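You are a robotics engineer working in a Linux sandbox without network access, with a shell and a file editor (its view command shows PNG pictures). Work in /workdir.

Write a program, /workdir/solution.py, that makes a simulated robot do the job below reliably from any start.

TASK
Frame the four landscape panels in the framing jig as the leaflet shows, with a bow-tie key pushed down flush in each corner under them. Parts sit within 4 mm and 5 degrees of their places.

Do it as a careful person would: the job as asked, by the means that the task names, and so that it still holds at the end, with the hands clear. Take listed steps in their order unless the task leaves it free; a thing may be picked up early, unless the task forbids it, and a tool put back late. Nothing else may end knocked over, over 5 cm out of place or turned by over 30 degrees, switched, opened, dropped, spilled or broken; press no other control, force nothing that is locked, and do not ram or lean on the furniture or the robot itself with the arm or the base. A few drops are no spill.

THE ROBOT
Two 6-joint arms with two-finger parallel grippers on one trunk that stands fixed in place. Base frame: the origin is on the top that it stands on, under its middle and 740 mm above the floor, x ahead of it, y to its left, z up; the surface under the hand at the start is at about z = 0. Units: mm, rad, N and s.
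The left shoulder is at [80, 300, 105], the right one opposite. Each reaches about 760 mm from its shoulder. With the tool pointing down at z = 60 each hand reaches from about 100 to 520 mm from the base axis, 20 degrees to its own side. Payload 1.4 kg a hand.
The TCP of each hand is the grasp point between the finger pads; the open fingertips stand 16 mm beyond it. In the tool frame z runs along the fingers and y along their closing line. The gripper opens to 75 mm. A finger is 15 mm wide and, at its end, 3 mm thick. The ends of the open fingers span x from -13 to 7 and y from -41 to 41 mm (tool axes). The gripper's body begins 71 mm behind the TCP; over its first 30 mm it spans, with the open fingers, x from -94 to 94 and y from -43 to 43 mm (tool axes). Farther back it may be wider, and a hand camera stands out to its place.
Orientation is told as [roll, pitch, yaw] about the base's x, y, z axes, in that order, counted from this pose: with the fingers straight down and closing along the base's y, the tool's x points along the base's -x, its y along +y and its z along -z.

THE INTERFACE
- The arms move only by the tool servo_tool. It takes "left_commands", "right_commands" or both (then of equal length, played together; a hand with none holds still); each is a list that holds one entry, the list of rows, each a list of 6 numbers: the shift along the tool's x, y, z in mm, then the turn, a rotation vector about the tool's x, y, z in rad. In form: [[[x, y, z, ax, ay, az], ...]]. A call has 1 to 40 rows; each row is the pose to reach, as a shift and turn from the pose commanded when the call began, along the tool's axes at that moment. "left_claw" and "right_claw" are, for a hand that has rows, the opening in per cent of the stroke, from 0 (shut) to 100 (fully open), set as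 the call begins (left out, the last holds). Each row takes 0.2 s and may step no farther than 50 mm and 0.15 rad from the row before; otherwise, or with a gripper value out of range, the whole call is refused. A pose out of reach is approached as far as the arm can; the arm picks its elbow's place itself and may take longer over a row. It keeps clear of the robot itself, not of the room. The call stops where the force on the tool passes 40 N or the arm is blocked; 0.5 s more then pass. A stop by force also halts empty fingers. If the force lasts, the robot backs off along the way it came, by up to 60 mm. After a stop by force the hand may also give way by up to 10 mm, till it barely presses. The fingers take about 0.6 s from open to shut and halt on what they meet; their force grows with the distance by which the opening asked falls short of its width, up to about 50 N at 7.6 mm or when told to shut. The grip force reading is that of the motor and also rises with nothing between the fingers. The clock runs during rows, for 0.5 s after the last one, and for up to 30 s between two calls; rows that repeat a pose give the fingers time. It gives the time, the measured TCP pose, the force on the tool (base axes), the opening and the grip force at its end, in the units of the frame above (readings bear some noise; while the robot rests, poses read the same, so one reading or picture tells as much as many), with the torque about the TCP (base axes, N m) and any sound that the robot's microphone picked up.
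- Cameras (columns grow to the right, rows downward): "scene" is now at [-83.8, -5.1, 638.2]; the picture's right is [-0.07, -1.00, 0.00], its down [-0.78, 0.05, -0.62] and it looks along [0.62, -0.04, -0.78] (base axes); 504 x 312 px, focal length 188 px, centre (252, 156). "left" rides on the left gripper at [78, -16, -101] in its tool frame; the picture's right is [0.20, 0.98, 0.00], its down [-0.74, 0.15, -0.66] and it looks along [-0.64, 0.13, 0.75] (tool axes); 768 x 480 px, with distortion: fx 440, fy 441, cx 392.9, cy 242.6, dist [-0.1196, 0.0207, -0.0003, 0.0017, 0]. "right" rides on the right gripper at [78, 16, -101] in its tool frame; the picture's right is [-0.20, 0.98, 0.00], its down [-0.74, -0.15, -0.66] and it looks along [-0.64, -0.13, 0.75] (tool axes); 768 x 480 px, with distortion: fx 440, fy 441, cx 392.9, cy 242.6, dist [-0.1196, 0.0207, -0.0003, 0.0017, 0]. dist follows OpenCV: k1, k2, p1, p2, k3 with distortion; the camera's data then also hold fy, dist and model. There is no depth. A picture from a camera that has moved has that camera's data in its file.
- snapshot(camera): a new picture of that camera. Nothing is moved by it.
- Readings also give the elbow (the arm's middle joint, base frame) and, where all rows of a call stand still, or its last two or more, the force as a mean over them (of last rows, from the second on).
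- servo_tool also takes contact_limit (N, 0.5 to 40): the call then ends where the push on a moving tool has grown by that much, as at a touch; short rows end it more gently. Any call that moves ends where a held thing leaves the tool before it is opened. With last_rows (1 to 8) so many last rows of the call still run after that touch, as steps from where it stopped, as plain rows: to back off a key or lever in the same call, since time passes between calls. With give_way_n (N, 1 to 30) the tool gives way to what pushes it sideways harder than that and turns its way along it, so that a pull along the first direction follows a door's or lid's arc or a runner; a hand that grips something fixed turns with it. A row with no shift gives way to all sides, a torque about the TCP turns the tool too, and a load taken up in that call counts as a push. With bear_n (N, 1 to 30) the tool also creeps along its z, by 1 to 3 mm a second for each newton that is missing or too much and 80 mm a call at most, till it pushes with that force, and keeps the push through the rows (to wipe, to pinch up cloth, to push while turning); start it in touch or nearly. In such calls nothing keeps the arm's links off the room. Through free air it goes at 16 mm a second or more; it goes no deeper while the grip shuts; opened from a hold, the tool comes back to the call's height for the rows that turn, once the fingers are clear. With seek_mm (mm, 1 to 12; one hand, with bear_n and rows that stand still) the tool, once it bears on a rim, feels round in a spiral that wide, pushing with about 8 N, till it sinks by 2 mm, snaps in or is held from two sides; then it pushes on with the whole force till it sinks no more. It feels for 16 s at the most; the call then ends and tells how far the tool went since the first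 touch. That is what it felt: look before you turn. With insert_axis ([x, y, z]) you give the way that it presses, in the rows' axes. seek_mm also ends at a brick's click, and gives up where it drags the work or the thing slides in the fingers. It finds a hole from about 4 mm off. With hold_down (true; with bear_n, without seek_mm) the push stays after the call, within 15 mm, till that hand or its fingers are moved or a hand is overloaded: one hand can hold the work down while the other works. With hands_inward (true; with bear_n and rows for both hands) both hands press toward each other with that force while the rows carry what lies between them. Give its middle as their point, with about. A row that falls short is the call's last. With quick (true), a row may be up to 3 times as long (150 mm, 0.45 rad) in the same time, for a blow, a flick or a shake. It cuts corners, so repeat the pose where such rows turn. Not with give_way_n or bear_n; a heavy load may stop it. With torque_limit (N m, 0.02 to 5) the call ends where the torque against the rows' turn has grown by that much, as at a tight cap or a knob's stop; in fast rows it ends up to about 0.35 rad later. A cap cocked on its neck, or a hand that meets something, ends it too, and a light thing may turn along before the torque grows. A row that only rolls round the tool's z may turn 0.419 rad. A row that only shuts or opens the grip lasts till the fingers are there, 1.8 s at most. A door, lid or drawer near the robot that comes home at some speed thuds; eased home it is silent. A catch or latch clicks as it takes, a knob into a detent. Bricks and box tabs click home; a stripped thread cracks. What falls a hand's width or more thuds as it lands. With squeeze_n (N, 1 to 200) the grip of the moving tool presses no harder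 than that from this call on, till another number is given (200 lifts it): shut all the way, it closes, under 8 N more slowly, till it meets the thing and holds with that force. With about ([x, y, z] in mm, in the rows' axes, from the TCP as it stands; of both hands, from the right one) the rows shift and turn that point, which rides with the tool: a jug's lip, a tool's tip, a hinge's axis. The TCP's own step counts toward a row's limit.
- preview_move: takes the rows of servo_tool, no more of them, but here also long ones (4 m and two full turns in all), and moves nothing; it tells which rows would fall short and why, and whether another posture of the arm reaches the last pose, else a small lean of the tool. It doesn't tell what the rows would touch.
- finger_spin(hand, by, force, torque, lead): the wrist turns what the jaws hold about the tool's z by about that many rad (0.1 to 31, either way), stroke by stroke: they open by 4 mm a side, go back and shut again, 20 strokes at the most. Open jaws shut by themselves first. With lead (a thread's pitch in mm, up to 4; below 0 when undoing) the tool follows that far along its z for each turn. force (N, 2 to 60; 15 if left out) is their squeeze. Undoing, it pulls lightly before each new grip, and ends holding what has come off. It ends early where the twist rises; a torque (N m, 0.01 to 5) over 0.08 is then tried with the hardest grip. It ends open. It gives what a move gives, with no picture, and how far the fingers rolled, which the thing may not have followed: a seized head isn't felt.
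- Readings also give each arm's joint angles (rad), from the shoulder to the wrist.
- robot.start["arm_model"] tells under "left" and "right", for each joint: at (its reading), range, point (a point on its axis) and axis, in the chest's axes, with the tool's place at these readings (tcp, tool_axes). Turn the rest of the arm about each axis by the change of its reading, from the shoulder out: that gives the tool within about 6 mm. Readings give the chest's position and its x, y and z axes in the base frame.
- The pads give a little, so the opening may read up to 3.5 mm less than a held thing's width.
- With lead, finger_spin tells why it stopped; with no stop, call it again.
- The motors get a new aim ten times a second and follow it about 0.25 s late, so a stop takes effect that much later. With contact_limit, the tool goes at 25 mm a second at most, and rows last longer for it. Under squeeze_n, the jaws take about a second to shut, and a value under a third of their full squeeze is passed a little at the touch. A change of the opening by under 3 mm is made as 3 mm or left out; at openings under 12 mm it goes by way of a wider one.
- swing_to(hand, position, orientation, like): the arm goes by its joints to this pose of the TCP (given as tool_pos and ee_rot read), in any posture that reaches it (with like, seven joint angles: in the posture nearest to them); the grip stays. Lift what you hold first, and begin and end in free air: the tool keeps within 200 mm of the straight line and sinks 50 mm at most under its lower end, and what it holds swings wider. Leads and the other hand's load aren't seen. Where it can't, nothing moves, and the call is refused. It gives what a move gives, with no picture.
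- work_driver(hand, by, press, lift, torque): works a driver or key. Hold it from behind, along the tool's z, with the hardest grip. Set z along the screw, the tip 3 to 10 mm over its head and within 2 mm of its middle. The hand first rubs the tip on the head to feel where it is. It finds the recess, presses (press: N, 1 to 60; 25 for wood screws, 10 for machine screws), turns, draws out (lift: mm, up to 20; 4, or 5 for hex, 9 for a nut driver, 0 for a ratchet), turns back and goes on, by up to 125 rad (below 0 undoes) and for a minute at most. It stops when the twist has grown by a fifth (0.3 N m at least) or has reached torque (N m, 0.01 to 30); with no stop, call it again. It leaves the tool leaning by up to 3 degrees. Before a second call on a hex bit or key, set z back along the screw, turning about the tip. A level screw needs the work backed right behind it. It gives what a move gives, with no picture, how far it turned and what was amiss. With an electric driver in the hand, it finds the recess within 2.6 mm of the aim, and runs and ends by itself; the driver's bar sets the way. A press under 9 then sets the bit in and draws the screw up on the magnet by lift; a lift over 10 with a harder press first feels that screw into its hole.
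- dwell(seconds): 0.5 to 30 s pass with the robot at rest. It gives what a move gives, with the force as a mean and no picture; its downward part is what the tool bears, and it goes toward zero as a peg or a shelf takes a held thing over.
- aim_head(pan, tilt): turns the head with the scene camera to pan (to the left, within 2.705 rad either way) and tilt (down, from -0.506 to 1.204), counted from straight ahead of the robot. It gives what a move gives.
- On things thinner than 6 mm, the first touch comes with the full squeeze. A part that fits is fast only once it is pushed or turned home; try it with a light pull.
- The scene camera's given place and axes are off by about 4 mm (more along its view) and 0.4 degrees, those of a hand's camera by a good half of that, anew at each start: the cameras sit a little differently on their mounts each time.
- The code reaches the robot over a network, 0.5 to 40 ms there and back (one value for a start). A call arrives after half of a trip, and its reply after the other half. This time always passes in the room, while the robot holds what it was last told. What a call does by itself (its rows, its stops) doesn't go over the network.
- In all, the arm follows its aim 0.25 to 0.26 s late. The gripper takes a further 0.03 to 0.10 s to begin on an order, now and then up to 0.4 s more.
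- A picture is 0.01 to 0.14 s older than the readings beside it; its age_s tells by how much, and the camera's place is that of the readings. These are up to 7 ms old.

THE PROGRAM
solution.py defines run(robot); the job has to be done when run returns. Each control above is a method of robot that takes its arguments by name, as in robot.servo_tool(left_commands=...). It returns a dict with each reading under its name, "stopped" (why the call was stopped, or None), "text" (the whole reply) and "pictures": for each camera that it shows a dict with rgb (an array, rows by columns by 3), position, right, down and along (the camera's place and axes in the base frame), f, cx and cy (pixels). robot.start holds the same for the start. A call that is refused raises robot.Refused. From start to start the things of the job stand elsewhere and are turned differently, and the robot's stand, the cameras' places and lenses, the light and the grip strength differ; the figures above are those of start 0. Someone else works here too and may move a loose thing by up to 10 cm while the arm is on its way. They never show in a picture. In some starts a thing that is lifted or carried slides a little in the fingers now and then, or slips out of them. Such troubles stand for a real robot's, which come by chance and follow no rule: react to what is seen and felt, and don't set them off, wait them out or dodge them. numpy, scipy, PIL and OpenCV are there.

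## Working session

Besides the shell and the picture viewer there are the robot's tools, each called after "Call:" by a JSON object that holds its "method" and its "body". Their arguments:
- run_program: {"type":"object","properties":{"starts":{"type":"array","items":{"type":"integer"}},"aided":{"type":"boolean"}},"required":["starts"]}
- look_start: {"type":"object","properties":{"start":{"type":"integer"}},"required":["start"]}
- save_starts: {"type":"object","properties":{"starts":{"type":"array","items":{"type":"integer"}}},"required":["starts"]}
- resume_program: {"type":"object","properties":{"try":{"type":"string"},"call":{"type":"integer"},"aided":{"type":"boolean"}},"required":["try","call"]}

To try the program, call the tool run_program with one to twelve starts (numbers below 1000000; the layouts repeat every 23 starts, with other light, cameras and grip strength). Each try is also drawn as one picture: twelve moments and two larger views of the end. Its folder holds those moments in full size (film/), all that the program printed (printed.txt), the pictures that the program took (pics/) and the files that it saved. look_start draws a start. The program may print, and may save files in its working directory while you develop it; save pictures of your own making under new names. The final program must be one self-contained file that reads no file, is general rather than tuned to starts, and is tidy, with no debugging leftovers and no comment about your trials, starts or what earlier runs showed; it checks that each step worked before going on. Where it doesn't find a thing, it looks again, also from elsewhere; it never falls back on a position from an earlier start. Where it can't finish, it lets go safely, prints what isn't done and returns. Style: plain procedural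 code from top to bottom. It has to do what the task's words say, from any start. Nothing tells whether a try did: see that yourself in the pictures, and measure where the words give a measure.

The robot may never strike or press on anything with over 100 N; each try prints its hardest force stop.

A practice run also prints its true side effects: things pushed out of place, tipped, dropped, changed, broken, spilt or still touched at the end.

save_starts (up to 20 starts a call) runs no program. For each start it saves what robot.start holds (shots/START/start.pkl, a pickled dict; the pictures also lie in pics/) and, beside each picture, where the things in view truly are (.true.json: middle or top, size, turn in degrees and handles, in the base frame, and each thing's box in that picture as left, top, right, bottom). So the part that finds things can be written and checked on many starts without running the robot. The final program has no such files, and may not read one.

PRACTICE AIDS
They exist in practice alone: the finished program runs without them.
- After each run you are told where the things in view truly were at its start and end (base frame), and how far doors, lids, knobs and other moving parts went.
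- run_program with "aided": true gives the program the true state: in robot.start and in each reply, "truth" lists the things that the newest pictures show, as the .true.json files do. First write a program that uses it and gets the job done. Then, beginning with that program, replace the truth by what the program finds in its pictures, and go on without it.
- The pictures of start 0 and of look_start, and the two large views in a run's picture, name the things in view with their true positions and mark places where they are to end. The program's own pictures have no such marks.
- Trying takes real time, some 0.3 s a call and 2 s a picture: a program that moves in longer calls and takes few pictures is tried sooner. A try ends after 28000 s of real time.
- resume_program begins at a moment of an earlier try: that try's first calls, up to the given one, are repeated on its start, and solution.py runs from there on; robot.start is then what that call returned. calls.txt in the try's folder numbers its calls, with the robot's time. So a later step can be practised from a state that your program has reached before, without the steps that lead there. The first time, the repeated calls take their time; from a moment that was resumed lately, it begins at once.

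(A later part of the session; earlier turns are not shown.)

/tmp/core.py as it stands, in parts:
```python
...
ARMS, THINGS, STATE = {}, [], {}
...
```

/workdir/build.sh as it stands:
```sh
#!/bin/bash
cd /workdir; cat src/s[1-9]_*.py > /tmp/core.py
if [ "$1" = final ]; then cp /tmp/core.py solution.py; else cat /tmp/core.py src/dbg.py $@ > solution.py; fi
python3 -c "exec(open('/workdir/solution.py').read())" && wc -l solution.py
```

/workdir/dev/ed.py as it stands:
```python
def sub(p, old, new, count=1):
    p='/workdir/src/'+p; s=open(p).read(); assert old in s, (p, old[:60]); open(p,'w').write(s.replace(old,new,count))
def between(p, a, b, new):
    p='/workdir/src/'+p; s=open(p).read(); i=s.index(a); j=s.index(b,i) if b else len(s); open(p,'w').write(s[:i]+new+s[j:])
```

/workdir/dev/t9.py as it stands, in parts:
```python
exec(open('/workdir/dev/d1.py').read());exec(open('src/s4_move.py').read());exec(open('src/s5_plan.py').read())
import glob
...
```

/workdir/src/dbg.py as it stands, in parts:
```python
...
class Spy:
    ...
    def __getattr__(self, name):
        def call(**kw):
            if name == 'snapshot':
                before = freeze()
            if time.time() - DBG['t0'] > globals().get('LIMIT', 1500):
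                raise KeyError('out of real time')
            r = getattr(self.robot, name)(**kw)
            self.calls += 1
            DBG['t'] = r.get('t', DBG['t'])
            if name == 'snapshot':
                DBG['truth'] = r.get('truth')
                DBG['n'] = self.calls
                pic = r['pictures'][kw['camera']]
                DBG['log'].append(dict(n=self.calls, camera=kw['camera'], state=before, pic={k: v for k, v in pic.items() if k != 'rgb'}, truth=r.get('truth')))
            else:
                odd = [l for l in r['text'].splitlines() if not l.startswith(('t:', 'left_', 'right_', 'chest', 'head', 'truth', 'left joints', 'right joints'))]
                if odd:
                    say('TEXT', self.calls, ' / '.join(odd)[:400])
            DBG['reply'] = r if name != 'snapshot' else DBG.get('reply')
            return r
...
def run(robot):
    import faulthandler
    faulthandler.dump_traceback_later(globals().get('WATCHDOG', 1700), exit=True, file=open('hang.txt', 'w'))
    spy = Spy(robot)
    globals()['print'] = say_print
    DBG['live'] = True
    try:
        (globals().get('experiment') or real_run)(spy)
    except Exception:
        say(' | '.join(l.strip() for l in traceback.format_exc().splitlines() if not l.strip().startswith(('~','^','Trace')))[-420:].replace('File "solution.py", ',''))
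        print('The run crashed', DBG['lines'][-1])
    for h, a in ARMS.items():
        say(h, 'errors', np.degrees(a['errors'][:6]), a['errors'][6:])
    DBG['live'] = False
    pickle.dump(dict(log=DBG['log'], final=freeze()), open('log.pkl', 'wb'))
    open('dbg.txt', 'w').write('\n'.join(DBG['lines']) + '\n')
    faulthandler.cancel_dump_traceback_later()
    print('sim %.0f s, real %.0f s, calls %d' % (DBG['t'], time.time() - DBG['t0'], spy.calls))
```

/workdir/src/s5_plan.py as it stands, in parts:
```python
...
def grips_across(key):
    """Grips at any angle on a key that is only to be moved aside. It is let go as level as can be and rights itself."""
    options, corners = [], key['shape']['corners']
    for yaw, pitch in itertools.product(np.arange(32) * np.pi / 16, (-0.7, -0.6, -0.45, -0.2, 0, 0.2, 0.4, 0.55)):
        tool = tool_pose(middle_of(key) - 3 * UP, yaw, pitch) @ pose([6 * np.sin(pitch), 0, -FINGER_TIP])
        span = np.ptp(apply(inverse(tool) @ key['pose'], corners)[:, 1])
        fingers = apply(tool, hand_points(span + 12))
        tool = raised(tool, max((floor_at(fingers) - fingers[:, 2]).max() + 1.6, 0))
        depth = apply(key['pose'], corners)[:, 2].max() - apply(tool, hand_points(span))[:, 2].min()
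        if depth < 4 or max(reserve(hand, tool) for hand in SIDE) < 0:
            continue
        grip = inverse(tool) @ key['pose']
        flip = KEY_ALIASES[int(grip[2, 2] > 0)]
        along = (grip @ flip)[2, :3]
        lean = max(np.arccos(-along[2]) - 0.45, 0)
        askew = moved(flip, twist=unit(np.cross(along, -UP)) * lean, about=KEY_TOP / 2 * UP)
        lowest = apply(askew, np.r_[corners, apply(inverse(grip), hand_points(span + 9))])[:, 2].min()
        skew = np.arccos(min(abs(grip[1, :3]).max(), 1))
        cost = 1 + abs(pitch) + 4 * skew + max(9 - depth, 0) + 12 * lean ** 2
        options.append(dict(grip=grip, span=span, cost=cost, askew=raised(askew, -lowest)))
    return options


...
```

```bash
cd /workdir; python3 - <<'EOF'
exec(open('/workdir/dev/ed.py').read())
sub('s5_plan.py', ".max() + 1.6, 0))", ".max() + 1.6 - min(STATE['daring'], 3), 0))")
sub('s5_plan.py', "if depth < 4 or", "if depth < 4.5 or")
sub('dbg.py', "get('LIMIT', 1500)", "get('LIMIT', 2700)")
sub('dbg.py', "get('WATCHDOG', 1700)", "get('WATCHDOG', 2900)")
EOF
./build.sh; (python3 dev/t35.py 0 1 2 3 4 5 6 7 8 9 10 11 > /tmp/a.txt & python3 dev/t35.py 12 13 14 15 16 17 18 19 20 21 22 > /tmp/b.txt; wait); cat /tmp/a.txt /tmp/b.txt
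```

```text
2058 solution.py
0 3s sh(426,-547,t0)R c3.3 r0.28 | ke(167,295,t44)R>(110,0) c11.2 r0.15 | or(246,-591,t0)R c2.2 r0.43
1 5s sh(452,-562,t0)R c2.9 r0.12 | ke(200,304,t0)L>(135,0) c4.5 r0.25 | bl(347,236,t0)R c4.2 r0.15
2 3s bl(342,284,t0)L>(110,0) c3.1 r0.59
3 3s sh(444,-585,t0)R c3.4 r0.13 | bl(350,210,t0)R c2.1 r0.13
4 4s sh(433,-521,t0)R c2.3 r0.12 | ke(180,328,t0)L>(160,0) c5.1 r0.25 | bl(332,228,t0)R c2.5 r0.18
5 4s sh(410,-547,t0)R c2.6 r0.11 | or(214,-608,t0)R>(110,-125) c3.7 r0.62 | bl(333,265,t0)R c4.0 r0.17
6 11s sh(454,-529,t0)R c2.5 r0.15 | ke(141,-625,t0)R>(110,0) c4.5 r0.57 | ke(169,305,t0)L>(135,0) c4.8 r0.11 | or(274,-555,t0)R>(110,-125) c3.7 r0.48 | bl(350,210,t0)R c2.1 r0.13
7 5s ke(346,-583,t42)R c3.6 r0.16 | ke(187,344,t0)L>(135,0) c4.6 r0.25 | bl(350,264,t0)L>(110,0) c3.1 r0.59
8 5s sh(484,279,t9)L>(135,-75) c4.0 r0.48 | bl(350,231,t0)R c2.8 r0.13
9 3s ke(158,-475,t43)R c2.5 r0.23 | ke(165,306,t0)L>(135,0) c7.3 r0.12 | bl(350,210,t0)R c2.1 r0.13
10 5s sh(481,278,t11)L c2.7 r0.19 | ke(143,296,t0)R>(110,0) c10.5 r0.21 D1 | bl(350,260,t0)L>(110,0) c3.1 r0.58
11 3s sh(428,-478,t0)R c2.3 r0.21 | ke(178,-365,t0)R c3.4 r0.05 D2 | or(216,-424,t0)R c3.4 r0.46
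12 3s sh(475,302,t19)L c3.0 r0.30 | ke(167,300,t0)R c2.4 r0.10 | bl(350,260,t0)L>(110,0) c3.1 r0.58
13 6s ke(285,-587,t90)R>(135,0) c11.7 r0.76 | ke(159,301,t38)R>(135,0) c12.5 r0.27 | bl(350,260,t0)L>(110,0) c3.1 r0.58
14 7s sh(429,238,t0)L>(110,100) c3.7 r0.41 | ke(207,224,t0)R c2.0 r0.28 | ke(98,-14,t0)R>(160,0) c5.8 r0.60 | bl(346,230,t0)R c2.7 r0.15
15 5s sh(418,-527,t0)R c2.2 r0.11 | ke(90,10,t0)R>(160,0) c6.5 r0.59 | bl(350,210,t0)R c2.1 r0.13
16 3s sh(422,233,t0)L>(110,100) c3.5 r0.43 | bl(339,222,t0)R c2.2 r0.21
17 3s sh(496,-551,t4)R>(110,-125) c6.0 r0.54 | bl(350,210,t0)R c2.1 r0.13
18 1s sh(445,-505,t0)R c3.5 r0.11
19 4s sh(433,-520,t0)R c2.3 r0.11 | ke(140,270,t0)R>(135,0) c13.6 r0.14 | bl(350,210,t0)R c2.1 r0.13
20 3s sh(419,-528,t0)R c2.2 r0.11 | bl(350,210,t0)R c2.1 r0.13
21 6s sh(436,-547,t0)R c2.7 r0.10 | or(277,-573,t0)R>(110,-125) c3.7 r0.59 | bl(350,210,t0)R c2.1 r0.13
22 3s bl(346,273,t0)L>(110,0) c3.1 r0.59
```

Call:
{"method": "run_program", "body": {"starts": [0,3,6,7,8,9,10,11,12,13,19,21], "aided": true}}

```text
start 0: the program ran to its end; ended at 607 s after 237 calls; force stops 0; side effects: none; picture: runs/028_start0/film.png
truly, at the start (base frame, mm): framing jig middle [287.0, -130.0, 13.0], turned 3.0 degrees; long frame rail middle [319.0, 79.0, 27.0], turned -2.0 degrees; short frame rail middle [470.0, 271.0, 27.0], turned -86.0 degrees; bow-tie key middle [187.0, 156.0, 16.0], turned 151.0 degrees; bow-tie key middle [162.0, 295.0, 13.0], turned -174.0 degrees; long frame rail middle [312.0, -390.0, 27.0], turned 178.0 degrees; short frame rail middle [426.0, -547.0, 27.0], turned 88.0 degrees; bow-tie key middle [119.0, -528.0, 7.0], turned -81.0 degrees; green landscape panel middle [343.0, -534.0, 21.0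], turned 175.0 degrees; yellow landscape panel middle [276.0, 312.0, 21.0], turned 179.0 degrees; orange landscape panel middle [246.0, -591.0, 21.0], turned -5.0 degrees; blue landscape panel middle [360.0, 221.0, 21.0], turned 1.0 degrees; moulding board middle [323.0, 192.0, 5.0], turned -92.0 degrees; framing leaflet middle [628.0, -279.0, 133.0], turned -92.0 degrees; picture board middle [309.0, -504.0, 5.0], turned -92.0 degrees; paint pail middle [778.0, 307.0, 88.0], turned 12.0 degrees
truly, at the end (base frame, mm): framing jig middle [287.0, -130.0, 13.0], turned 3.0 degrees; long frame rail middle [291.0, -205.0, 32.0], turned 3.0 degrees; short frame rail middle [408.0, 193.0, 33.0], turned -87.0 degrees; bow-tie key middle [187.0, 156.0, 16.0], turned 151.0 degrees; bow-tie key middle [152.0, 291.0, 7.0], turned 174.0 degrees; long frame rail middle [284.0, -55.0, 32.0], turned -177.0 degrees; short frame rail middle [168.0, -136.0, 32.0], turned -87.0 degrees; bow-tie key middle [190.0, -437.0, 16.0], turned 70.0 degrees; bow-tie key middle [119.0, -528.0, 7.0], turned -81.0 degrees; green landscape panel middle [343.0, -534.0, 21.0], turned 175.0 degrees; yellow landscape panel middle [277.0, 312.0, 21.0], turned 179.0 degrees; orange landscape panel middle [246.0, -591.0, 21.0], turned -5.0 degrees; blue landscape panel middle [360.0, 221.0, 21.0], turned 1.0 degrees; picture board middle [309.0, -504.0, 5.0], turned -92.0 degrees
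truly, parts that move: titanium white pail handle turns from -126 (shut) to 126 (open) degrees: 126 at the start, 126 to 126 on the way, 126 at the end
Not placed: 1 x short, 4 x key, 1 x green, 1 x yellow, 1 x orange, 1 x blue
sim 607 s, real 888 s, calls 237

start 3: the program ran to its end; ended at 703 s after 419 calls; force stops 0; side effects: none; picture: runs/028_start3/film.png
truly, at the start (base frame, mm): framing jig middle [315.0, -150.0, 13.0], turned -90.0 degrees; long frame rail middle [315.0, 66.0, 27.0], turned 0.0 degrees; short frame rail middle [433.0, 220.0, 27.0], turned 90.0 degrees; bow-tie key middle [124.0, -29.0, 7.0], turned 63.0 degrees; bow-tie key middle [254.0, 356.0, 7.0], turned 0.0 degrees; long frame rail middle [315.0, -366.0, 27.0], turned 180.0 degrees; short frame rail middle [444.0, -585.0, 27.0], turned 79.0 degrees; bow-tie key middle [316.0, -615.0, 16.0], turned 42.0 degrees; bow-tie key middle [166.0, -590.0, 16.0], turned 126.0 degrees; green landscape panel middle [350.0, -510.0, 21.0], turned 177.0 degrees; yellow landscape panel middle [267.0, 210.0, 21.0], turned -1.0 degrees; orange landscape panel middle [222.0, -480.0, 21.0], turned -41.0 degrees; blue landscape panel middle [350.0, 210.0, 21.0], turned 3.0 degrees; moulding board middle [315.0, 180.0, 5.0], turned -90.0 degrees; framing leaflet middle [613.0, -330.0, 133.0], turned -87.0 degrees; picture board middle [315.0, -480.0, 5.0], turned -90.0 degrees
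truly, at the end (base frame, mm): framing jig middle [315.0, -150.0, 13.0], turned -90.0 degrees; long frame rail middle [390.0, -150.0, 32.0], turned 90.0 degrees; short frame rail middle [315.0, -30.0, 32.0], turned -180.0 degrees; bow-tie key middle [248.0, -38.0, 24.0], turned -135.0 degrees; long frame rail middle [241.0, -150.0, 32.0], turned -90.0 degrees; short frame rail middle [315.0, -270.0, 32.0], turned 0.0 degrees; bow-tie key middle [382.0, -263.0, 24.0], turned 45.0 degrees; bow-tie key middle [247.0, -262.0, 24.0], turned -45.0 degrees; green landscape panel middle [316.0, -55.0, 44.0], turned -90.0 degrees; yellow landscape panel middle [316.0, -118.0, 44.0], turned -90.0 degrees; orange landscape panel middle [314.0, -182.0, 44.0], turned -90.0 degrees; blue landscape panel middle [315.0, -245.0, 44.0], turned -90.0 degrees; picture board middle [315.0, -480.0, 5.0], turned -90.0 degrees
truly, parts that move: titanium white pail handle turns from -126 (shut) to 126 (open) degrees: 126 at the start, 126 to 126 on the way, 126 at the end
The frame is finished.
sim 702 s, real 1190 s, calls 419

start 6: the program ran to its end; ended at 1029 s after 577 calls; force stops 0; side effects: none; picture: runs/028_start6/film.png
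truly, at the start (base frame, mm): framing jig middle [315.0, -150.0, 13.0], turned -90.0 degrees; long frame rail middle [315.0, 66.0, 27.0], turned 0.0 degrees; short frame rail middle [424.0, 253.0, 27.0], turned -90.0 degrees; bow-tie key middle [131.0, -39.0, 7.0], turned 109.0 degrees; bow-tie key middle [169.0, 305.0, 16.0], turned 138.0 degrees; long frame rail middle [322.0, -377.0, 27.0], turned 178.0 degrees; short frame rail middle [454.0, -529.0, 27.0], turned 88.0 degrees; bow-tie key middle [141.0, -625.0, 7.0], turned -15.0 degrees; green landscape panel middle [351.0, -522.0, 21.0], turned 175.0 degrees; yellow landscape panel middle [250.0, 241.0, 21.0], turned -179.0 degrees; orange landscape panel middle [274.0, -555.0, 21.0], turned 2.0 degrees; blue landscape panel middle [350.0, 210.0, 21.0], turned 3.0 degrees; moulding board middle [315.0, 180.0, 5.0], turned -90.0 degrees; framing leaflet middle [606.0, -303.0, 133.0], turned -92.0 degrees; picture board middle [317.0, -491.0, 5.0], turned -92.0 degrees; paint pail middle [778.0, 307.0, 88.0], turned 12.0 degrees
truly, at the end (base frame, mm): framing jig middle [315.0, -150.0, 13.0], turned -90.0 degrees; long frame rail middle [389.0, -150.0, 32.0], turned 90.0 degrees; short frame rail middle [316.0, -31.0, 32.0], turned 180.0 degrees; long frame rail middle [241.0, -151.0, 32.0], turned -90.0 degrees; short frame rail middle [314.0, -270.0, 32.0], turned 0.0 degrees; bow-tie key middle [382.0, -262.0, 24.0], turned 43.0 degrees; green landscape panel middle [315.0, -55.0, 44.0], turned -90.0 degrees; yellow landscape panel middle [315.0, -118.0, 44.0], turned -90.0 degrees; orange landscape panel middle [315.0, -182.0, 44.0], turned -90.0 degrees; blue landscape panel middle [314.0,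 -245.0, 44.0], turned -90.0 degrees; picture board middle [317.0, -491.0, 5.0], turned -92.0 degrees
truly, parts that move: titanium white pail handle turns from -126 (shut) to 126 (open) degrees: 126 at the start, 126 to 126 on the way, 126 at the end
The frame is finished.
sim 1029 s, real 1624 s, calls 577

start 7: the program ran to its end; ended at 940 s after 542 calls; force stops 0; side effects: none; picture: runs/028_start7/film.png
truly, at the start (base frame, mm): framing jig middle [315.0, -100.0, 13.0], turned -90.0 degrees; long frame rail middle [324.0, 118.0, 27.0], turned 4.0 degrees; short frame rail middle [432.0, 279.0, 27.0], turned 94.0 degrees; bow-tie key middle [132.0, 40.0, 7.0], turned -54.0 degrees; bow-tie key middle [187.0, 344.0, 16.0], turned -90.0 degrees; long frame rail middle [318.0, -323.0, 27.0], turned -177.0 degrees; short frame rail middle [443.0, -471.0, 27.0], turned 93.0 degrees; bow-tie key middle [346.0, -588.0, 13.0], turned 114.0 degrees; bow-tie key middle [143.0, -509.0, 7.0], turned 95.0 degrees; green landscape panel middle [363.0, -446.0, 21.0], turned 170.0 degrees; yellow landscape panel middle [267.0, 259.0, 21.0], turned 3.0 degrees; orange landscape panel middle [276.0, -469.0, 21.0], turned -176.0 degrees; blue landscape panel middle [350.0, 264.0, 21.0], turned 7.0 degrees; moulding board middle [317.0, 232.0, 5.0], turned -86.0 degrees; picture board middle [323.0, -437.0, 5.0], turned -87.0 degrees; paint pail middle [778.0, 357.0, 88.0], turned 12.0 degrees
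truly, at the end (base frame, mm): framing jig middle [315.0, -100.0, 13.0], turned -90.0 degrees; long frame rail middle [390.0, -100.0, 32.0], turned 90.0 degrees; short frame rail middle [315.0, 20.0, 32.0], turned 180.0 degrees; bow-tie key middle [248.0, 13.0, 24.0], turned 45.0 degrees; bow-tie key middle [383.0, -212.0, 24.0], turned -135.0 degrees; long frame rail middle [241.0, -100.0, 32.0], turned -90.0 degrees; short frame rail middle [315.0, -219.0, 32.0], turned 0.0 degrees; green landscape panel middle [316.0, -5.0, 44.0], turned -90.0 degrees; yellow landscape panel middle [315.0, -69.0, 44.0], turned -90.0 degrees; orange landscape panel middle [314.0, -132.0, 44.0], turned -90.0 degrees; blue landscape panel middle [314.0, -196.0, 44.0], turned -90.0 degrees; picture board middle [323.0, -436.0, 5.0], turned -87.0 degrees
truly, parts that move: titanium white pail handle turns from -126 (shut) to 126 (open) degrees: 126 at the start, 126 to 126 on the way, 126 at the end
The frame is finished.
sim 940 s, real 1525 s, calls 542

start 8: the program ran to its end; ended at 762 s after 470 calls; force stops 0; side effects: none; picture: runs/028_start8/film.png
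truly, at the start (base frame, mm): framing jig middle [315.0, -150.0, 13.0], turned -90.0 degrees; long frame rail middle [310.0, 88.0, 27.0], turned -2.0 degrees; short frame rail middle [487.0, 279.0, 25.0], turned -62.0 degrees; bow-tie key middle [164.0, 15.0, 7.0], turned 148.0 degrees; bow-tie key middle [212.0, 305.0, 16.0], turned -149.0 degrees; long frame rail middle [315.0, -366.0, 27.0], turned 180.0 degrees; short frame rail middle [492.0, -553.0, 25.0], turned -3.0 degrees; bow-tie key middle [161.0, -463.0, 16.0], turned 33.0 degrees; bow-tie key middle [119.0, -597.0, 7.0], turned -11.0 degrees; green landscape panel middle [350.0, -510.0, 21.0], turned 177.0 degrees; yellow landscape panel middle [267.0, 234.0, 21.0], turned -3.0 degrees; orange landscape panel middle [248.0, -628.0, 21.0], turned 165.0 degrees; blue landscape panel middle [350.0, 231.0, 21.0], turned 1.0 degrees; moulding board middle [314.0, 202.0, 5.0], turned -92.0 degrees; framing leaflet middle [627.0, -292.0, 133.0], turned -91.0 degrees; picture board middle [315.0, -480.0, 5.0], turned -90.0 degrees
truly, at the end (base frame, mm): framing jig middle [315.0, -150.0, 13.0], turned -90.0 degrees; long frame rail middle [389.0, -150.0, 32.0], turned 90.0 degrees; short frame rail middle [315.0, -30.0, 32.0], turned -180.0 degrees; bow-tie key middle [248.0, -37.0, 24.0], turned -134.0 degrees; long frame rail middle [241.0, -150.0, 32.0], turned -90.0 degrees; short frame rail middle [315.0, -269.0, 32.0], turned 0.0 degrees; bow-tie key middle [382.0, -262.0, 24.0], turned 46.0 degrees; green landscape panel middle [315.0, -55.0, 44.0], turned -90.0 degrees; yellow landscape panel middle [316.0, -118.0, 44.0], turned -90.0 degrees; orange landscape panel middle [315.0, -181.0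, 44.0], turned -90.0 degrees; blue landscape panel middle [314.0, -245.0, 44.0], turned -90.0 degrees; picture board middle [315.0, -480.0, 5.0], turned -90.0 degrees
truly, parts that move: titanium white pail handle turns from -126 (shut) to 126 (open) degrees: 126 at the start, 126 to 126 on the way, 126 at the end
The frame is finished.
sim 762 s, real 1245 s, calls 470

start 9: the program ran to its end; ended at 1042 s after 591 calls; force stops 0; side effects: none; picture: runs/028_start9/film.png
truly, at the start (base frame, mm): framing jig middle [315.0, -150.0, 13.0], turned -90.0 degrees; long frame rail middle [315.0, 66.0, 27.0], turned 0.0 degrees; short frame rail middle [491.0, 215.0, 24.0], turned -135.0 degrees; bow-tie key middle [143.0, -40.0, 7.0], turned -18.0 degrees; bow-tie key middle [165.0, 306.0, 16.0], turned -179.0 degrees; long frame rail middle [315.0, -366.0, 27.0], turned -180.0 degrees; short frame rail middle [442.0, -556.0, 27.0], turned -76.0 degrees; bow-tie key middle [153.0, -475.0, 13.0], turned 24.0 degrees; bow-tie key middle [196.0, -600.0, 16.0], turned -7.0 degrees; green landscape panel middle [350.0, -510.0, 21.0], turned 177.0 degrees; yellow landscape panel middle [249.0, 197.0, 21.0], turned 171.0 degrees; orange landscape panel middle [267.0, -510.0, 21.0], turned -179.0 degrees; blue landscape panel middle [350.0, 210.0, 21.0], turned 3.0 degrees; moulding board middle [315.0, 180.0, 5.0], turned -90.0 degrees; framing leaflet middle [600.0, -311.0, 133.0], turned -90.0 degrees; picture board middle [315.0, -480.0, 5.0], turned -90.0 degrees
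truly, at the end (base frame, mm): framing jig middle [315.0, -150.0, 13.0], turned -90.0 degrees; long frame rail middle [389.0, -150.0, 32.0], turned 90.0 degrees; short frame rail middle [314.0, -31.0, 32.0], turned 180.0 degrees; long frame rail middle [241.0, -150.0, 32.0], turned -90.0 degrees; short frame rail middle [314.0, -269.0, 32.0], turned 0.0 degrees; bow-tie key middle [382.0, -263.0, 24.0], turned 44.0 degrees; green landscape panel middle [314.0, -55.0, 44.0], turned -90.0 degrees; yellow landscape panel middle [315.0, -119.0, 44.0], turned -90.0 degrees; orange landscape panel middle [314.0, -181.0, 44.0], turned -90.0 degrees; blue landscape panel middle [316.0, -245.0, 44.0], turned -90.0 degrees; picture board middle [315.0, -480.0, 5.0], turned -90.0 degrees
truly, parts that move: titanium white pail handle turns from -126 (shut) to 126 (open) degrees: 126 at the start, 126 to 126 on the way, 126 at the end
The frame is finished.
sim 1042 s, real 1662 s, calls 591

start 10: the program ran to its end; ended at 1232 s after 627 calls; force stops 0; side effects: none; picture: runs/028_start10/film.png
truly, at the start (base frame, mm): framing jig middle [315.0, -100.0, 13.0], turned -90.0 degrees; long frame rail middle [315.0, 116.0, 27.0], turned 0.0 degrees; short frame rail middle [484.0, 278.0, 25.0], turned -72.0 degrees; bow-tie key middle [155.0, 17.0, 7.0], turned -163.0 degrees; bow-tie key middle [143.0, 296.0, 7.0], turned -158.0 degrees; long frame rail middle [315.0, -316.0, 27.0], turned -180.0 degrees; short frame rail middle [449.0, -539.0, 27.0], turned -89.0 degrees; bow-tie key middle [147.0, -587.0, 7.0], turned 85.0 degrees; green landscape panel middle [361.0, -437.0, 21.0], turned 2.0 degrees; yellow landscape panel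 middle [269.0, 305.0, 21.0], turned -170.0 degrees; orange landscape panel middle [269.0, -490.0, 21.0], turned -21.0 degrees; blue landscape panel middle [350.0, 260.0, 21.0], turned 3.0 degrees; moulding board middle [315.0, 230.0, 5.0], turned -90.0 degrees; picture board middle [315.0, -430.0, 5.0], turned -90.0 degrees; paint pail middle [778.0, 357.0, 88.0], turned 12.0 degrees; paint pail lid middle [778.0, 357.0, 171.0], turned 12.0 degrees
truly, at the end (base frame, mm): framing jig middle [315.0, -100.0, 13.0], turned -90.0 degrees; long frame rail middle [389.0, -99.0, 32.0], turned 90.0 degrees; short frame rail middle [314.0, 19.0, 32.0], turned -180.0 degrees; bow-tie key middle [382.0, 13.0, 24.0], turned 139.0 degrees; bow-tie key middle [143.0, 296.0, 7.0], turned -158.0 degrees; long frame rail middle [240.0, -100.0, 32.0], turned -90.0 degrees; short frame rail middle [314.0, -220.0, 32.0], turned 0.0 degrees; green landscape panel middle [361.0, -437.0, 21.0], turned 2.0 degrees; yellow landscape panel middle [269.0, 305.0, 21.0], turned -170.0 degrees; orange landscape panel middle [269.0, -490.0, 21.0], turned -21.0 degrees; blue landscape panel middle [350.0, 260.0, 21.0], turned 3.0 degrees; picture board middle [315.0, -430.0, 5.0], turned -90.0 degrees
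truly, parts that move: titanium white pail handle turns from -126 (shut) to 126 (open) degrees: 126 at the start, 126 to 126 on the way, 126 at the end
Not placed: 1 x key, 1 x green, 1 x yellow, 1 x orange, 1 x blue
sim 1232 s, real 1898 s, calls 627

start 11: the program ran to its end; ended at 1542 s after 807 calls; force stops 0; side effects: none; picture: runs/028_start11/film.png
truly, at the start (base frame, mm): framing jig middle [276.0, -126.0, 13.0], turned 174.0 degrees; long frame rail middle [306.0, 98.0, 27.0], turned 2.0 degrees; short frame rail middle [447.0, 291.0, 27.0], turned -59.0 degrees; bow-tie key middle [178.0, 172.0, 16.0], turned 11.0 degrees; bow-tie key middle [156.0, 269.0, 16.0], turned -22.0 degrees; long frame rail middle [319.0, -318.0, 27.0], turned 177.0 degrees; short frame rail middle [428.0, -478.0, 27.0], turned 87.0 degrees; bow-tie key middle [178.0, -365.0, 16.0], turned 58.0 degrees; bow-tie key middle [203.0, -557.0, 16.0], turned -128.0 degrees; green landscape panel middle [345.0, -463.0, 21.0], turned 174.0 degrees; yellow landscape panel middle [253.0, 240.0, 21.0], turned 1.0 degrees; orange landscape panel middle [216.0, -424.0, 21.0], turned 84.0 degrees; blue landscape panel middle [327.0, 277.0, 21.0], turned 7.0 degrees; moulding board middle [302.0, 212.0, 5.0], turned -88.0 degrees; picture board middle [312.0, -431.0, 5.0], turned -93.0 degrees; paint pail middle [778.0, 357.0, 88.0], turned 12.0 degrees
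truly, at the end (base frame, mm): framing jig middle [276.0, -126.0, 13.0], turned 174.0 degrees; long frame rail middle [269.0, -199.0, 32.0], turned -6.0 degrees; short frame rail middle [395.0, -137.0, 32.0], turned 84.0 degrees; long frame rail middle [284.0, -52.0, 32.0], turned 174.0 degrees; short frame rail middle [157.0, -114.0, 32.0], turned -96.0 degrees; green landscape panel middle [181.0, -116.0, 44.0], turned -6.0 degrees; yellow landscape panel middle [244.0, -124.0, 44.0], turned -6.0 degrees; orange landscape panel middle [308.0, -128.0, 44.0], turned -6.0 degrees; blue landscape panel middle [371.0, -135.0, 44.0], turned -6.0 degrees; picture board middle [312.0, -431.0, 5.0], turned -93.0 degrees
truly, parts that move: titanium white pail handle turns from -126 (shut) to 126 (open) degrees: 126 at the start, 126 to 126 on the way, 126 at the end
The frame is finished.
sim 1542 s, real 2370 s, calls 807

start 12: the program ran to its end; ended at 944 s after 546 calls; force stops 0; side effects: none; picture: runs/028_start12/film.png
truly, at the start (base frame, mm): framing jig middle [315.0, -100.0, 13.0], turned -90.0 degrees; long frame rail middle [430.0, 130.0, 27.0], turned -178.0 degrees; short frame rail middle [481.0, 302.0, 25.0], turned 89.0 degrees; bow-tie key middle [151.0, 46.0, 7.0], turned 69.0 degrees; bow-tie key middle [167.0, 300.0, 16.0], turned 3.0 degrees; long frame rail middle [315.0, -316.0, 27.0], turned -180.0 degrees; short frame rail middle [451.0, -471.0, 27.0], turned 90.0 degrees; bow-tie key middle [206.0, -418.0, 16.0], turned 73.0 degrees; bow-tie key middle [142.0, -484.0, 7.0], turned -40.0 degrees; green landscape panel middle [350.0, -460.0, 21.0], turned 177.0 degrees; yellow landscape panel middle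 [267.0, 260.0, 21.0], turned -1.0 degrees; orange landscape panel middle [267.0, -460.0, 21.0], turned -179.0 degrees; blue landscape panel middle [350.0, 260.0, 21.0], turned 3.0 degrees; moulding board middle [315.0, 230.0, 5.0], turned -90.0 degrees; picture board middle [315.0, -430.0, 5.0], turned -90.0 degrees; paint pail middle [778.0, 357.0, 88.0], turned 12.0 degrees
truly, at the end (base frame, mm): framing jig middle [315.0, -100.0, 13.0], turned -90.0 degrees; long frame rail middle [389.0, -101.0, 32.0], turned 90.0 degrees; short frame rail middle [315.0, 18.0, 32.0], turned -180.0 degrees; bow-tie key middle [381.0, -213.0, 24.0], turned -135.0 degrees; long frame rail middle [241.0, -101.0, 32.0], turned -90.0 degrees; short frame rail middle [314.0, -220.0, 32.0], turned 0.0 degrees; bow-tie key middle [248.0, 11.0, 24.0], turned 44.0 degrees; green landscape panel middle [316.0, -6.0, 44.0], turned -90.0 degrees; yellow landscape panel middle [316.0, -69.0, 44.0], turned -90.0 degrees; orange landscape panel middle [314.0, -132.0, 44.0], turned -90.0 degrees; blue landscape panel middle [315.0, -196.0, 44.0], turned -90.0 degrees; picture board middle [315.0, -430.0, 5.0], turned -90.0 degrees
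truly, parts that move: titanium white pail handle turns from -126 (shut) to 126 (open) degrees: 126 at the start, 126 to 126 on the way, 126 at the end
The frame is finished.
sim 944 s, real 1496 s, calls 546

start 13: the program ran to its end; ended at 761 s after 482 calls; force stops 0; side effects: none; picture: runs/028_start13/film.png
truly, at the start (base frame, mm): framing jig middle [315.0, -100.0, 13.0], turned -90.0 degrees; long frame rail middle [315.0, 116.0, 27.0], turned 0.0 degrees; short frame rail middle [433.0, 270.0, 27.0], turned 90.0 degrees; bow-tie key middle [153.0, 33.0, 7.0], turned -27.0 degrees; bow-tie key middle [154.0, 301.0, 13.0], turned 136.0 degrees; long frame rail middle [295.0, -322.0, 27.0], turned 178.0 degrees; short frame rail middle [409.0, -479.0, 27.0], turned 88.0 degrees; bow-tie key middle [286.0, -594.0, 7.0], turned 7.0 degrees; bow-tie key middle [152.0, -554.0, 16.0], turned -151.0 degrees; green landscape panel middle [326.0, -467.0, 21.0], turned 175.0 degrees; yellow landscape panel middle [267.0, 260.0, 21.0], turned -1.0 degrees; orange landscape panel middle [243.0, -465.0, 21.0], turned 179.0 degrees; blue landscape panel middle [350.0, 260.0, 21.0], turned 3.0 degrees; moulding board middle [315.0, 230.0, 5.0], turned -90.0 degrees; picture board middle [292.0, -436.0, 5.0], turned -92.0 degrees; framing leaflet middle [606.0, -234.0, 133.0], turned -84.0 degrees
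truly, at the end (base frame, mm): 
truly, parts that move: titanium white pail handle turns from -126 (shut) to 126 (open) degrees: 126 at the start, 126 to 126 on the way, 126 at the end
Not placed: 2 x key, 1 x green, 1 x yellow, 1 x orange, 1 x blue
sim 760 s, real 1254 s, calls 482

start 19: the program ran to its end; ended at 1053 s after 546 calls; force stops 0; side effects: none; picture: runs/028_start19/film.png
truly, at the start (base frame, mm): framing jig middle [315.0, -150.0, 13.0], turned -90.0 degrees; long frame rail middle [315.0, 66.0, 27.0], turned 0.0 degrees; short frame rail middle [478.0, 201.0, 26.0], turned 128.0 degrees; bow-tie key middle [180.0, 133.0, 16.0], turned -118.0 degrees; bow-tie key middle [140.0, 270.0, 7.0], turned -9.0 degrees; long frame rail middle [315.0, -366.0, 27.0], turned -180.0 degrees; short frame rail middle [433.0, -520.0, 27.0], turned 90.0 degrees; bow-tie key middle [183.0, -480.0, 16.0], turned 15.0 degrees; bow-tie key middle [164.0, -614.0, 16.0], turned -56.0 degrees; green landscape panel middle [350.0, -510.0, 21.0], turned 177.0 degrees; yellow landscape panel middle [261.0, 185.0, 21.0], turned 14.0 degrees; orange landscape panel middle [267.0, -510.0, 21.0], turned -179.0 degrees; blue landscape panel middle [350.0, 210.0, 21.0], turned 3.0 degrees; moulding board middle [315.0, 180.0, 5.0], turned -90.0 degrees; framing leaflet middle [607.0, -281.0, 133.0], turned -85.0 degrees; picture board middle [315.0, -480.0, 5.0], turned -90.0 degrees
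truly, at the end (base frame, mm): framing jig middle [315.0, -150.0, 13.0], turned -90.0 degrees; long frame rail middle [390.0, -151.0, 32.0], turned 90.0 degrees; short frame rail middle [316.0, -31.0, 32.0], turned 180.0 degrees; bow-tie key middle [140.0, 270.0, 7.0], turned -9.0 degrees; long frame rail middle [240.0, -152.0, 32.0], turned -90.0 degrees; short frame rail middle [315.0, -270.0, 32.0], turned 0.0 degrees; green landscape panel middle [350.0, -510.0, 21.0], turned 177.0 degrees; yellow landscape panel middle [261.0, 185.0, 21.0], turned 14.0 degrees; orange landscape panel middle [267.0, -510.0, 21.0], turned -179.0 degrees; blue landscape panel middle [350.0, 210.0, 21.0], turned 3.0 degrees; picture board middle [315.0, -480.0, 5.0], turned -90.0 degrees
truly, parts that move: titanium white pail handle turns from -126 (shut) to 126 (open) degrees: 126 at the start, 126 to 126 on the way, 126 at the end
Not placed: 1 x key, 1 x green, 1 x yellow, 1 x orange, 1 x blue
sim 1053 s, real 1483 s, calls 546

start 21: the program ran to its end; ended at 859 s after 478 calls; force stops 0; side effects: none; picture: runs/028_start21/film.png
truly, at the start (base frame, mm): framing jig middle [315.0, -150.0, 13.0], turned -90.0 degrees; long frame rail middle [315.0, 66.0, 27.0], turned 0.0 degrees; short frame rail middle [476.0, 213.0, 26.0], turned 118.0 degrees; bow-tie key middle [201.0, 113.0, 16.0], turned 13.0 degrees; bow-tie key middle [163.0, 291.0, 16.0], turned 174.0 degrees; long frame rail middle [325.0, -389.0, 27.0], turned 178.0 degrees; short frame rail middle [436.0, -547.0, 27.0], turned 88.0 degrees; bow-tie key middle [172.0, -514.0, 16.0], turned 129.0 degrees; bow-tie key middle [45.0, -551.0, 7.0], turned -7.0 degrees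; green landscape panel middle [367.0, -552.0, 21.0], turned 179.0 degrees; yellow landscape panel middle [267.0, 210.0, 21.0], turned -1.0 degrees; orange landscape panel middle [277.0, -573.0, 21.0], turned -13.0 degrees; blue landscape panel middle [350.0, 210.0, 21.0], turned 3.0 degrees; moulding board middle [315.0, 180.0, 5.0], turned -90.0 degrees; framing leaflet middle [611.0, -280.0, 133.0], turned -91.0 degrees; picture board middle [320.0, -502.0, 5.0], turned -92.0 degrees
truly, at the end (base frame, mm): framing jig middle [315.0, -150.0, 13.0], turned -90.0 degrees; long frame rail middle [389.0, -150.0, 32.0], turned 90.0 degrees; short frame rail middle [315.0, -30.0, 32.0], turned 180.0 degrees; bow-tie key middle [248.0, -262.0, 24.0], turned 133.0 degrees; long frame rail middle [241.0, -150.0, 32.0], turned -90.0 degrees; short frame rail middle [314.0, -270.0, 32.0], turned 0.0 degrees; green landscape panel middle [316.0, -55.0, 44.0], turned -90.0 degrees; yellow landscape panel middle [315.0, -118.0, 44.0], turned -90.0 degrees; orange landscape panel middle [314.0, -182.0, 44.0], turned -90.0 degrees; blue landscape panel middle [315.0, -245.0, 44.0], turned -90.0 degrees; picture board middle [320.0, -502.0, 5.0], turned -92.0 degrees
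truly, parts that move: titanium white pail handle turns from -126 (shut) to 126 (open) degrees: 126 at the start, 126 to 126 on the way, 126 at the end
The frame is finished.
sim 859 s, real 1394 s, calls 478
```

```bash
cd /workdir; W=1500 python3 dev/ev.py 028
```

```text
028_start0 68:lo(312,-391)R9 =1#56 113:lo(322,77)R17 =2#82 147:sh(477,270)L17 !SLIP 169:sh(425,-551)R17 =1#138 278:sh(441,186)L17>relay =1#149 286:sh(417,177)L34 =1#151 290:sh(420,168)L9>relay =1#153 309:sh(440,186)L9>relay =1#160 324:sh(439,204)L17>relay =1#164 336:sh(443,190)L9>relay =1#168 343:sh(416,174)L34 =1#170 360:sh(441,186)L17>relay =1#177 369:sh(416,172)R34 =1#180 429:sh(441,186)L17>relay =1#191 438:sh(416,177)L34 =1#193 476:sh(442,186)L17>relay =1#203 486:sh(415,175)L34 =1#205 504:sh(441,187)L17>relay =1#212 513:sh(415,176)L34 =1#214 551:sh(441,186)L17>relay =1#224 566:sh(437,182)L34 =1#228 589:sh(440,186)L9>relay =1#235 !the short parts could not all be placed !Not placed: 1 x short, 4 x key, 1 x green, 1 x yellow, 1 x orange, 1 x
028_start10 69:lo(316,-316)R9 !SLIP 81:lo(311,116)L17 !NODOWN 160:lo(310,123)R26 =1#111 215:lo(312,-316)R26 =2#157 279:sh(453,-539)R17 =1#184 317:sh(478,281)L0 =2#221 375:ke(153,17)R26 =1#258 443:ke(151,-589)R0 !NOTCH 564:ke(236,-299)R9 =2#388 665:ke(169,-411)R9 =3#442 !NOTFOUND !NOWAYx2 !NOTFOUND 915:ke(137,297)R40>relay !a pose is out of reach 933:ke(136,300)R40>relay !a pose is out of reach 936:ke(136,300)R40>relay !a pose is out of reach 939:ke(136,301)R40>relay !a pose is out of reach 943:ke(136,301)R40>relay !a pose is out of reach 946:ke(135,301)R40>relay !a pose is out of reach 950:ke(136,301)R40>relay !a pose is out of reach 953:ke(135,302)R40>relay !a pose is out of reach 956:ke(135,302)R40>relay !a pose is out of reach 960:ke(134,302)R40>relay !a pose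 is out of reach 963:ke(134,302)R40>relay !a pose is out of reach 966:ke(134,302)R40>relay !a pose is out of reach 970:ke(134,302)R40>relay !a pose is out of reach 973:ke(134,302)R40>relay !a pose is out of reach !NOWAYx2 !NOTFOUND !NOWAYx2 !NOTFOUND !NOWAYx2 !NOTFOUND !NOWAY !the key parts could not all be placed !Not placed: 1 x key, 1 x green, 1 x yellow, 1 x orange, 1 x blue
028_start11 67:lo(319,-316)R9 =1#56 112:lo(305,101)R17 =2#88 157:sh(447,296)L9 !NODOWN 230:sh(260,127)R26 =1#170 296:sh(427,-478)R9 =2#206 353:ke(199,-558)R26 =1#240 420:ke(170,-366)R100>relay =1#246 !there is no way for the right arm 454:ke(179,176)R34 !NOTCH 587:ke(390,22)R26 =2#360 !NOTFOUND 724:ke(176,-364)R11>relay =2#411 755:ke(135,49)R26 =3#456 !NOWAY 871:ke(157,277)R34>relay !the right arm fell short of a pose 884:ke(157,279)R34>relay !the right arm fell short of a pose 908:ke(158,280)L32>relay !the left arm fell short of a pose 922:ke(158,280)L32>relay !SLIP !NOWAY 1004:ke(202,186)L128>relay =3#532 1010:ke(202,185)L128>relay =3#534 !NOTFOUND 1105:ke(207,180)L0>relay =3#590 !NOWAY 1150:ke(139,54)R9 !the right arm fell short of a pose !NOWAY 1224:ke(189,-318)R9 =3#631 1238:ke(182,-299)R9 =4#698 1347:gr(344,-461)R9 =1#722 1386:ye(252,238)L17 =1#752 1441:or(212,-421)R9 =1#777 1483:bl(327,279)L34 =1#805 !FINISHED
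028_start12 69:lo(309,-317)R9 =1#61 121:lo(431,127)L34 =2#94 179:sh(447,-474)R0 =1#138 250:sh(515,288)L26 =1#142 !NOWAY 276:sh(548,305)L34 !a pose is out of reach 279:sh(547,307)L34 !a pose is out of reach 282:sh(548,306)L34 !the left arm fell short of a pose 296:sh(548,305)L34 !the left arm fell short of a pose 306:sh(546,305)L34 !the left arm fell short of a pose 315:sh(545,305)L34 !the left arm fell short of a pose 322:sh(545,305)L34 =2#229 388:ke(150,47)R26 =1#266 458:ke(202,-418)R9 =2#310 530:ke(135,-484)R12>relay =2#330 567:ke(137,-1)R0 =3#362 636:ke(168,302)L23>relay =3#389 667:ke(142,-5)R26 =4#429 742:gr(344,-463)R9 =1#450 771:ye(267,261)L17 =1#476 815:or(261,-461)R9 =1#502 859:bl(351,262)L9>relay =0#521 893:bl(111,0)R9 =1#544 !FINISHED
028_start13 69:lo(296,-323)R9 =1#55 115:lo(319,117)R26 =2#90 165:sh(437,271)L9 =1#128 225:sh(410,-481)R0 =2#174 297:ke(157,36)R26 =1#219 369:ke(152,-555)R0 !NOTCH 495:ke(160,-198)R9 =2#326 551:ke(405,66)L17>relay =2#329 566:ke(286,-587)R123>relay !UNSEEN 584:ke(285,-589)R123>relay =2#338 586:ke(266,-644)R116>relay =2#361 625:ke(111,-1)L26>relay =2#383 670:ke(111,2)R26 =2#386 !NOWAYx2 !the right arm was stopped: stopped in row 1 (right hand): the arm was  !the right arm fell short of a posex85 !the key parts could not all be placed !the right arm fell short of a posex4 !Not placed: 2 x key, 1 x green, 1 x yellow, 1 x orange, 1 x blue
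028_start19 71:lo(319,-362)R9 =1#70 135:lo(313,72)R17 =2#112 196:sh(473,210)L26 =1#143 248:sh(439,-515)R0 =2#173 299:ke(170,-613)R26 =1#205 350:ke(187,-478)R26 =2#238 403:ke(177,138)R26 =3#274 !NOTFOUNDx2 !NOWAY 588:ke(135,278)R40>relay !the right arm fell short of a pose !NOWAY !NOTFOUND 670:ke(136,276)R34>relay !the right arm fell short of a pose 691:ke(133,282)R40>relay =3#370 !NOWAY !NOTFOUND 768:ke(135,276)R40>relay =3#404 787:ke(147,269)R117>relay =3#407 799:ke(136,267)R40>relay !the right arm fell short of a pose 814:ke(137,281)R34>relay !the right arm fell short of a pose 823:ke(132,282)R40>relay !the right arm fell short of a pose 833:ke(132,284)R40>relay =3#429 840:ke(135,282)R40>relay !the right arm fell short of a pose 859:ke(133,283)R40>relay =3#446 !NOTFOUND 934:ke(135,277)R40>relay !the right arm fell short of a pose 964:ke(135,281)R34>relay !the right arm fell short of a pose 974:ke(134,280)R34>relay !the right arm fell short of a pose 982:ke(133,281)R40>relay =3#501 990:ke(135,281)R40>relay !the right arm fell short of a pose 998:ke(134,281)R34>relay !the right arm fell short of a pose 1005:ke(133,280)R40>relay !the right arm fell short of a pose 1021:ke(133,283)R40>relay !the right arm fell short of a pose 1028:ke(133,282)R34>relay !the right arm fell short of a pose 1035:ke(133,281)R34>relay !the right arm fell short of a pose !the key parts could not all be placed !Not placed: 1 x key, 1 x green, 1 x yellow, 1 x orange, 1 x blue
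028_start21 71:lo(331,-388)R9 =1#52 112:lo(324,68)R17 =2#82 157:sh(483,214)L26 =1#136 244:sh(443,-548)R9 =2#183 319:ke(49,-549)R26 =1#215 371:ke(211,114)R26 =2#250 428:ke(179,-514)R26 =3#281 !NOWAY 538:ke(251,24)L46>relay =3#300 587:ke(172,296)R34>relay =3#333 630:ke(110,-5)R9 =4#378 706:gr(374,-554)R9 =1#400 739:ye(277,214)R34 =1#426 776:or(282,-571)R9 =1#449 810:bl(360,214)R34 =1#476 !FINISHED
028_start3 70:lo(315,-367)R9 =1#58 118:lo(314,67)R17 =2#102 183:sh(434,220)L17 =1#132 232:sh(444,-587)R0 =2#168 292:ke(122,-29)R26 =1#201 346:ke(164,-593)R0 =2#243 420:ke(246,349)L9 =3#277 480:ke(316,-615)R26 =4#325 564:gr(348,-513)R9 =1#347 595:ye(266,210)R34 =1#373 632:or(220,-482)R9 =1#394 660:bl(351,213)R34 =1#417 !FINISHED
028_start6 71:lo(324,-372)R9 =1#55 113:lo(312,71)R17 =2#101 179:sh(419,261)L9 =1#134 233:sh(459,-524)R9 =2#173 297:ke(282,-451)R26 =1#210 358:ke(128,-36)L17>relay =1#234 407:ke(111,3)R26 =2#279 490:ke(147,-626)R2>relay =2#300 529:ke(109,-1)R26 =3#336 !NOTFOUNDx2 700:ke(161,309)L23>relay =3#403 731:ke(134,-1)R9 =4#449 815:gr(356,-519)R9 =1#472 850:ye(241,245)L26 =1#501 903:or(279,-551)R0>relay =0#521 942:or(111,-125)R9 =1#542 974:bl(344,215)R34 !UNSEEN 985:bl(342,213)R34 =1#575 !FINISHED
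028_start7 69:lo(321,-324)R9 =1#61 122:lo(333,120)R26 =2#106 189:sh(444,279)L9 =0#155 263:sh(324,19)L9 =1#203 328:sh(445,-474)R0 =2#233 378:ke(143,-509)R26 =1#277 455:ke(138,44)L9 =2#316 527:ke(342,-584)R34 !MISS 556:ke(205,348)L0>relay =2#349 595:ke(111,-1)R26 =3#384 666:ke(343,-585)R43>relay =3#386 673:ke(359,-597)R9 =4#420 726:gr(364,-448)R9 =1#443 760:ye(277,261)L17 =1#475 818:or(276,-469)R9 =1#499 858:bl(360,264)L9>relay =0#518 892:bl(110,0)R9 =1#540 !FINISHED
028_start8 70:lo(310,-363)R9 =0#71 135:lo(235,-144)R9 =1#102 174:lo(303,97)R17 =2#134 222:sh(486,-552)R34 =1#173 279:sh(479,282)L9 !the left arm fell short of a pose 325:sh(312,100)L17 =2#228 361:ke(158,16)R26 =1#261 421:ke(113,-597)R26 =2#293 473:ke(205,308)L9 =3#330 538:ke(155,-462)R9 =4#366 599:gr(344,-509)R9 =1#389 634:ye(262,236)R34 =1#412 669:or(240,-628)R17 =1#437 708:bl(344,234)R34 =1#468 !FINISHED
028_start9 71:lo(322,-368)R9 =1#56 116:lo(329,67)R17 =2#85 157:sh(491,215)L17 !UNSEEN 181:sh(447,-559)R17 =1#141 251:sh(496,207)L34 =1#191 329:sh(329,-32)R9 =2#238 404:ke(153,-39)R26 =1#272 456:ke(201,-600)R26 =2#307 512:ke(161,-473)R0 =2#309 516:ke(163,-475)R0 =3#346 !NOTFOUNDx2 688:ke(179,309)L23>relay !the left arm fell short of a pose 696:ke(173,308)R40>relay !UNSEEN 720:ke(177,312)L23>relay !the left arm fell short of a pose 736:ke(177,312)L32>relay =3#432 768:ke(134,-0)R9 =4#487 869:gr(356,-512)R9 =1#514 910:ye(260,197)L34 =1#542 957:or(273,-510)R9 =1#566 999:bl(363,208)R34 =1#589 !FINISHED
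```

```bash
cd /workdir; for d in runs/028*; do echo "== $d"; grep TEXT $d/dbg.txt | grep -v 'head pan' | cut -c1-330 | awk '{k=$0; gsub(/[0-9.-]+/,"",k); if (c[k]++<2) print}' | head -7; done
```

```text
== runs/028_start0
 169.0 TEXT 94 stopped in row 6 (left hand): the held thing left the tool; the commanded pose is now the measured one
== runs/028_start10
  81.2 TEXT 34 stopped in row 4 (right hand): the held thing left the tool; the commanded pose is now the measured one
== runs/028_start11
 883.1 TEXT 475 right hand out of reach, approached as far as the arm can: row 1 (row 1: the arm would meet the other arm; short by 3.0 mm and 0.0 rad)
 907.1 TEXT 491 right hand out of reach, approached as far as the arm can: row 3 (row 3: the arm would meet the other arm; short by 4.0 mm and 0.0 rad)
 922.8 TEXT 495 left hand out of reach, approached as far as the arm can: row 15 (row 15: the arm would meet the robot's body; short by 9.0 mm and 0.017 rad)
 943.4 TEXT 510 stopped in row 6 (left hand): the held thing left the tool; the commanded pose is now the measured one
1196.0 TEXT 613 right hand out of reach, approached as far as the arm can: row 4 (row 4: the arm would meet the robot's body; short by 3.0 mm and 0.017 rad)
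== runs/028_start12
 294.8 TEXT 158 left hand out of reach, approached as far as the arm can: row 5 (row 5: joint 4 at its end (1 is at the shoulder); short by 10.0 mm and 0.052 rad)
 305.6 TEXT 166 left hand out of reach, approached as far as the arm can: row 5 (row 5: joint 4 at its end (1 is at the shoulder); short by 11.0 mm and 0.052 rad)
== runs/028_start13
 695.3 TEXT 391 stops so far: 1 / stopped in row 1 (right hand): the arm was blocked (arm near the robot's body); the commanded pose is now the measured one
 696.0 TEXT 392 right hand out of reach, approached as far as the arm can: row 1 (row 1: the arm would meet the robot's body; short by 11.0 mm and 0.035 rad) / stops so far: 1
 696.7 TEXT 393 right hand out of reach, approached as far as the arm can: row 1 (row 1: the arm would meet the robot's body; short by 12.0 mm and 0.052 rad) / stops so far: 1
 699.6 TEXT 397 stops so far: 1
 759.8 TEXT 481 stops so far: 1
== runs/028_start19
 600.1 TEXT 332 right hand out of reach, approached as far as the arm can: row 1 (row 1: the arm would meet the other arm; short by 3.0 mm and 0.0 rad)
 690.4 TEXT 365 right hand out of reach, approached as far as the arm can: row 3 (row 3: the arm would meet the other arm; short by 6.0 mm and 0.017 rad)
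1004.1 TEXT 514 right hand out of reach, approached as far as the arm can: row 1 (row 1: the arm would meet the other arm; short by 8.0 mm and 0.017 rad)
1019.7 TEXT 525 right hand out of reach, approached as far as the arm can: row 1 (row 1: the arm would meet the other arm; short by 4.0 mm and 0.017 rad)
== runs/028_start21
== runs/028_start3
== runs/028_start6
== runs/028_start7
== runs/028_start8
 311.9 TEXT 190 left hand out of reach, approached as far as the arm can: row 3 (row 3: joint 4 at its end (1 is at the shoulder); short by 9.0 mm and 0.052 rad)
== runs/028_start9
 695.1 TEXT 396 left hand out of reach, approached as far as the arm can: row 3 (row 3: the arm would meet the robot's body; short by 7.0 mm and 0.0 rad)
 736.9 TEXT 410 left hand out of reach, approached as far as the arm can: row 27 (row 27: the arm would meet the robot's body; short by 3.0 mm and 0.105 rad)
```

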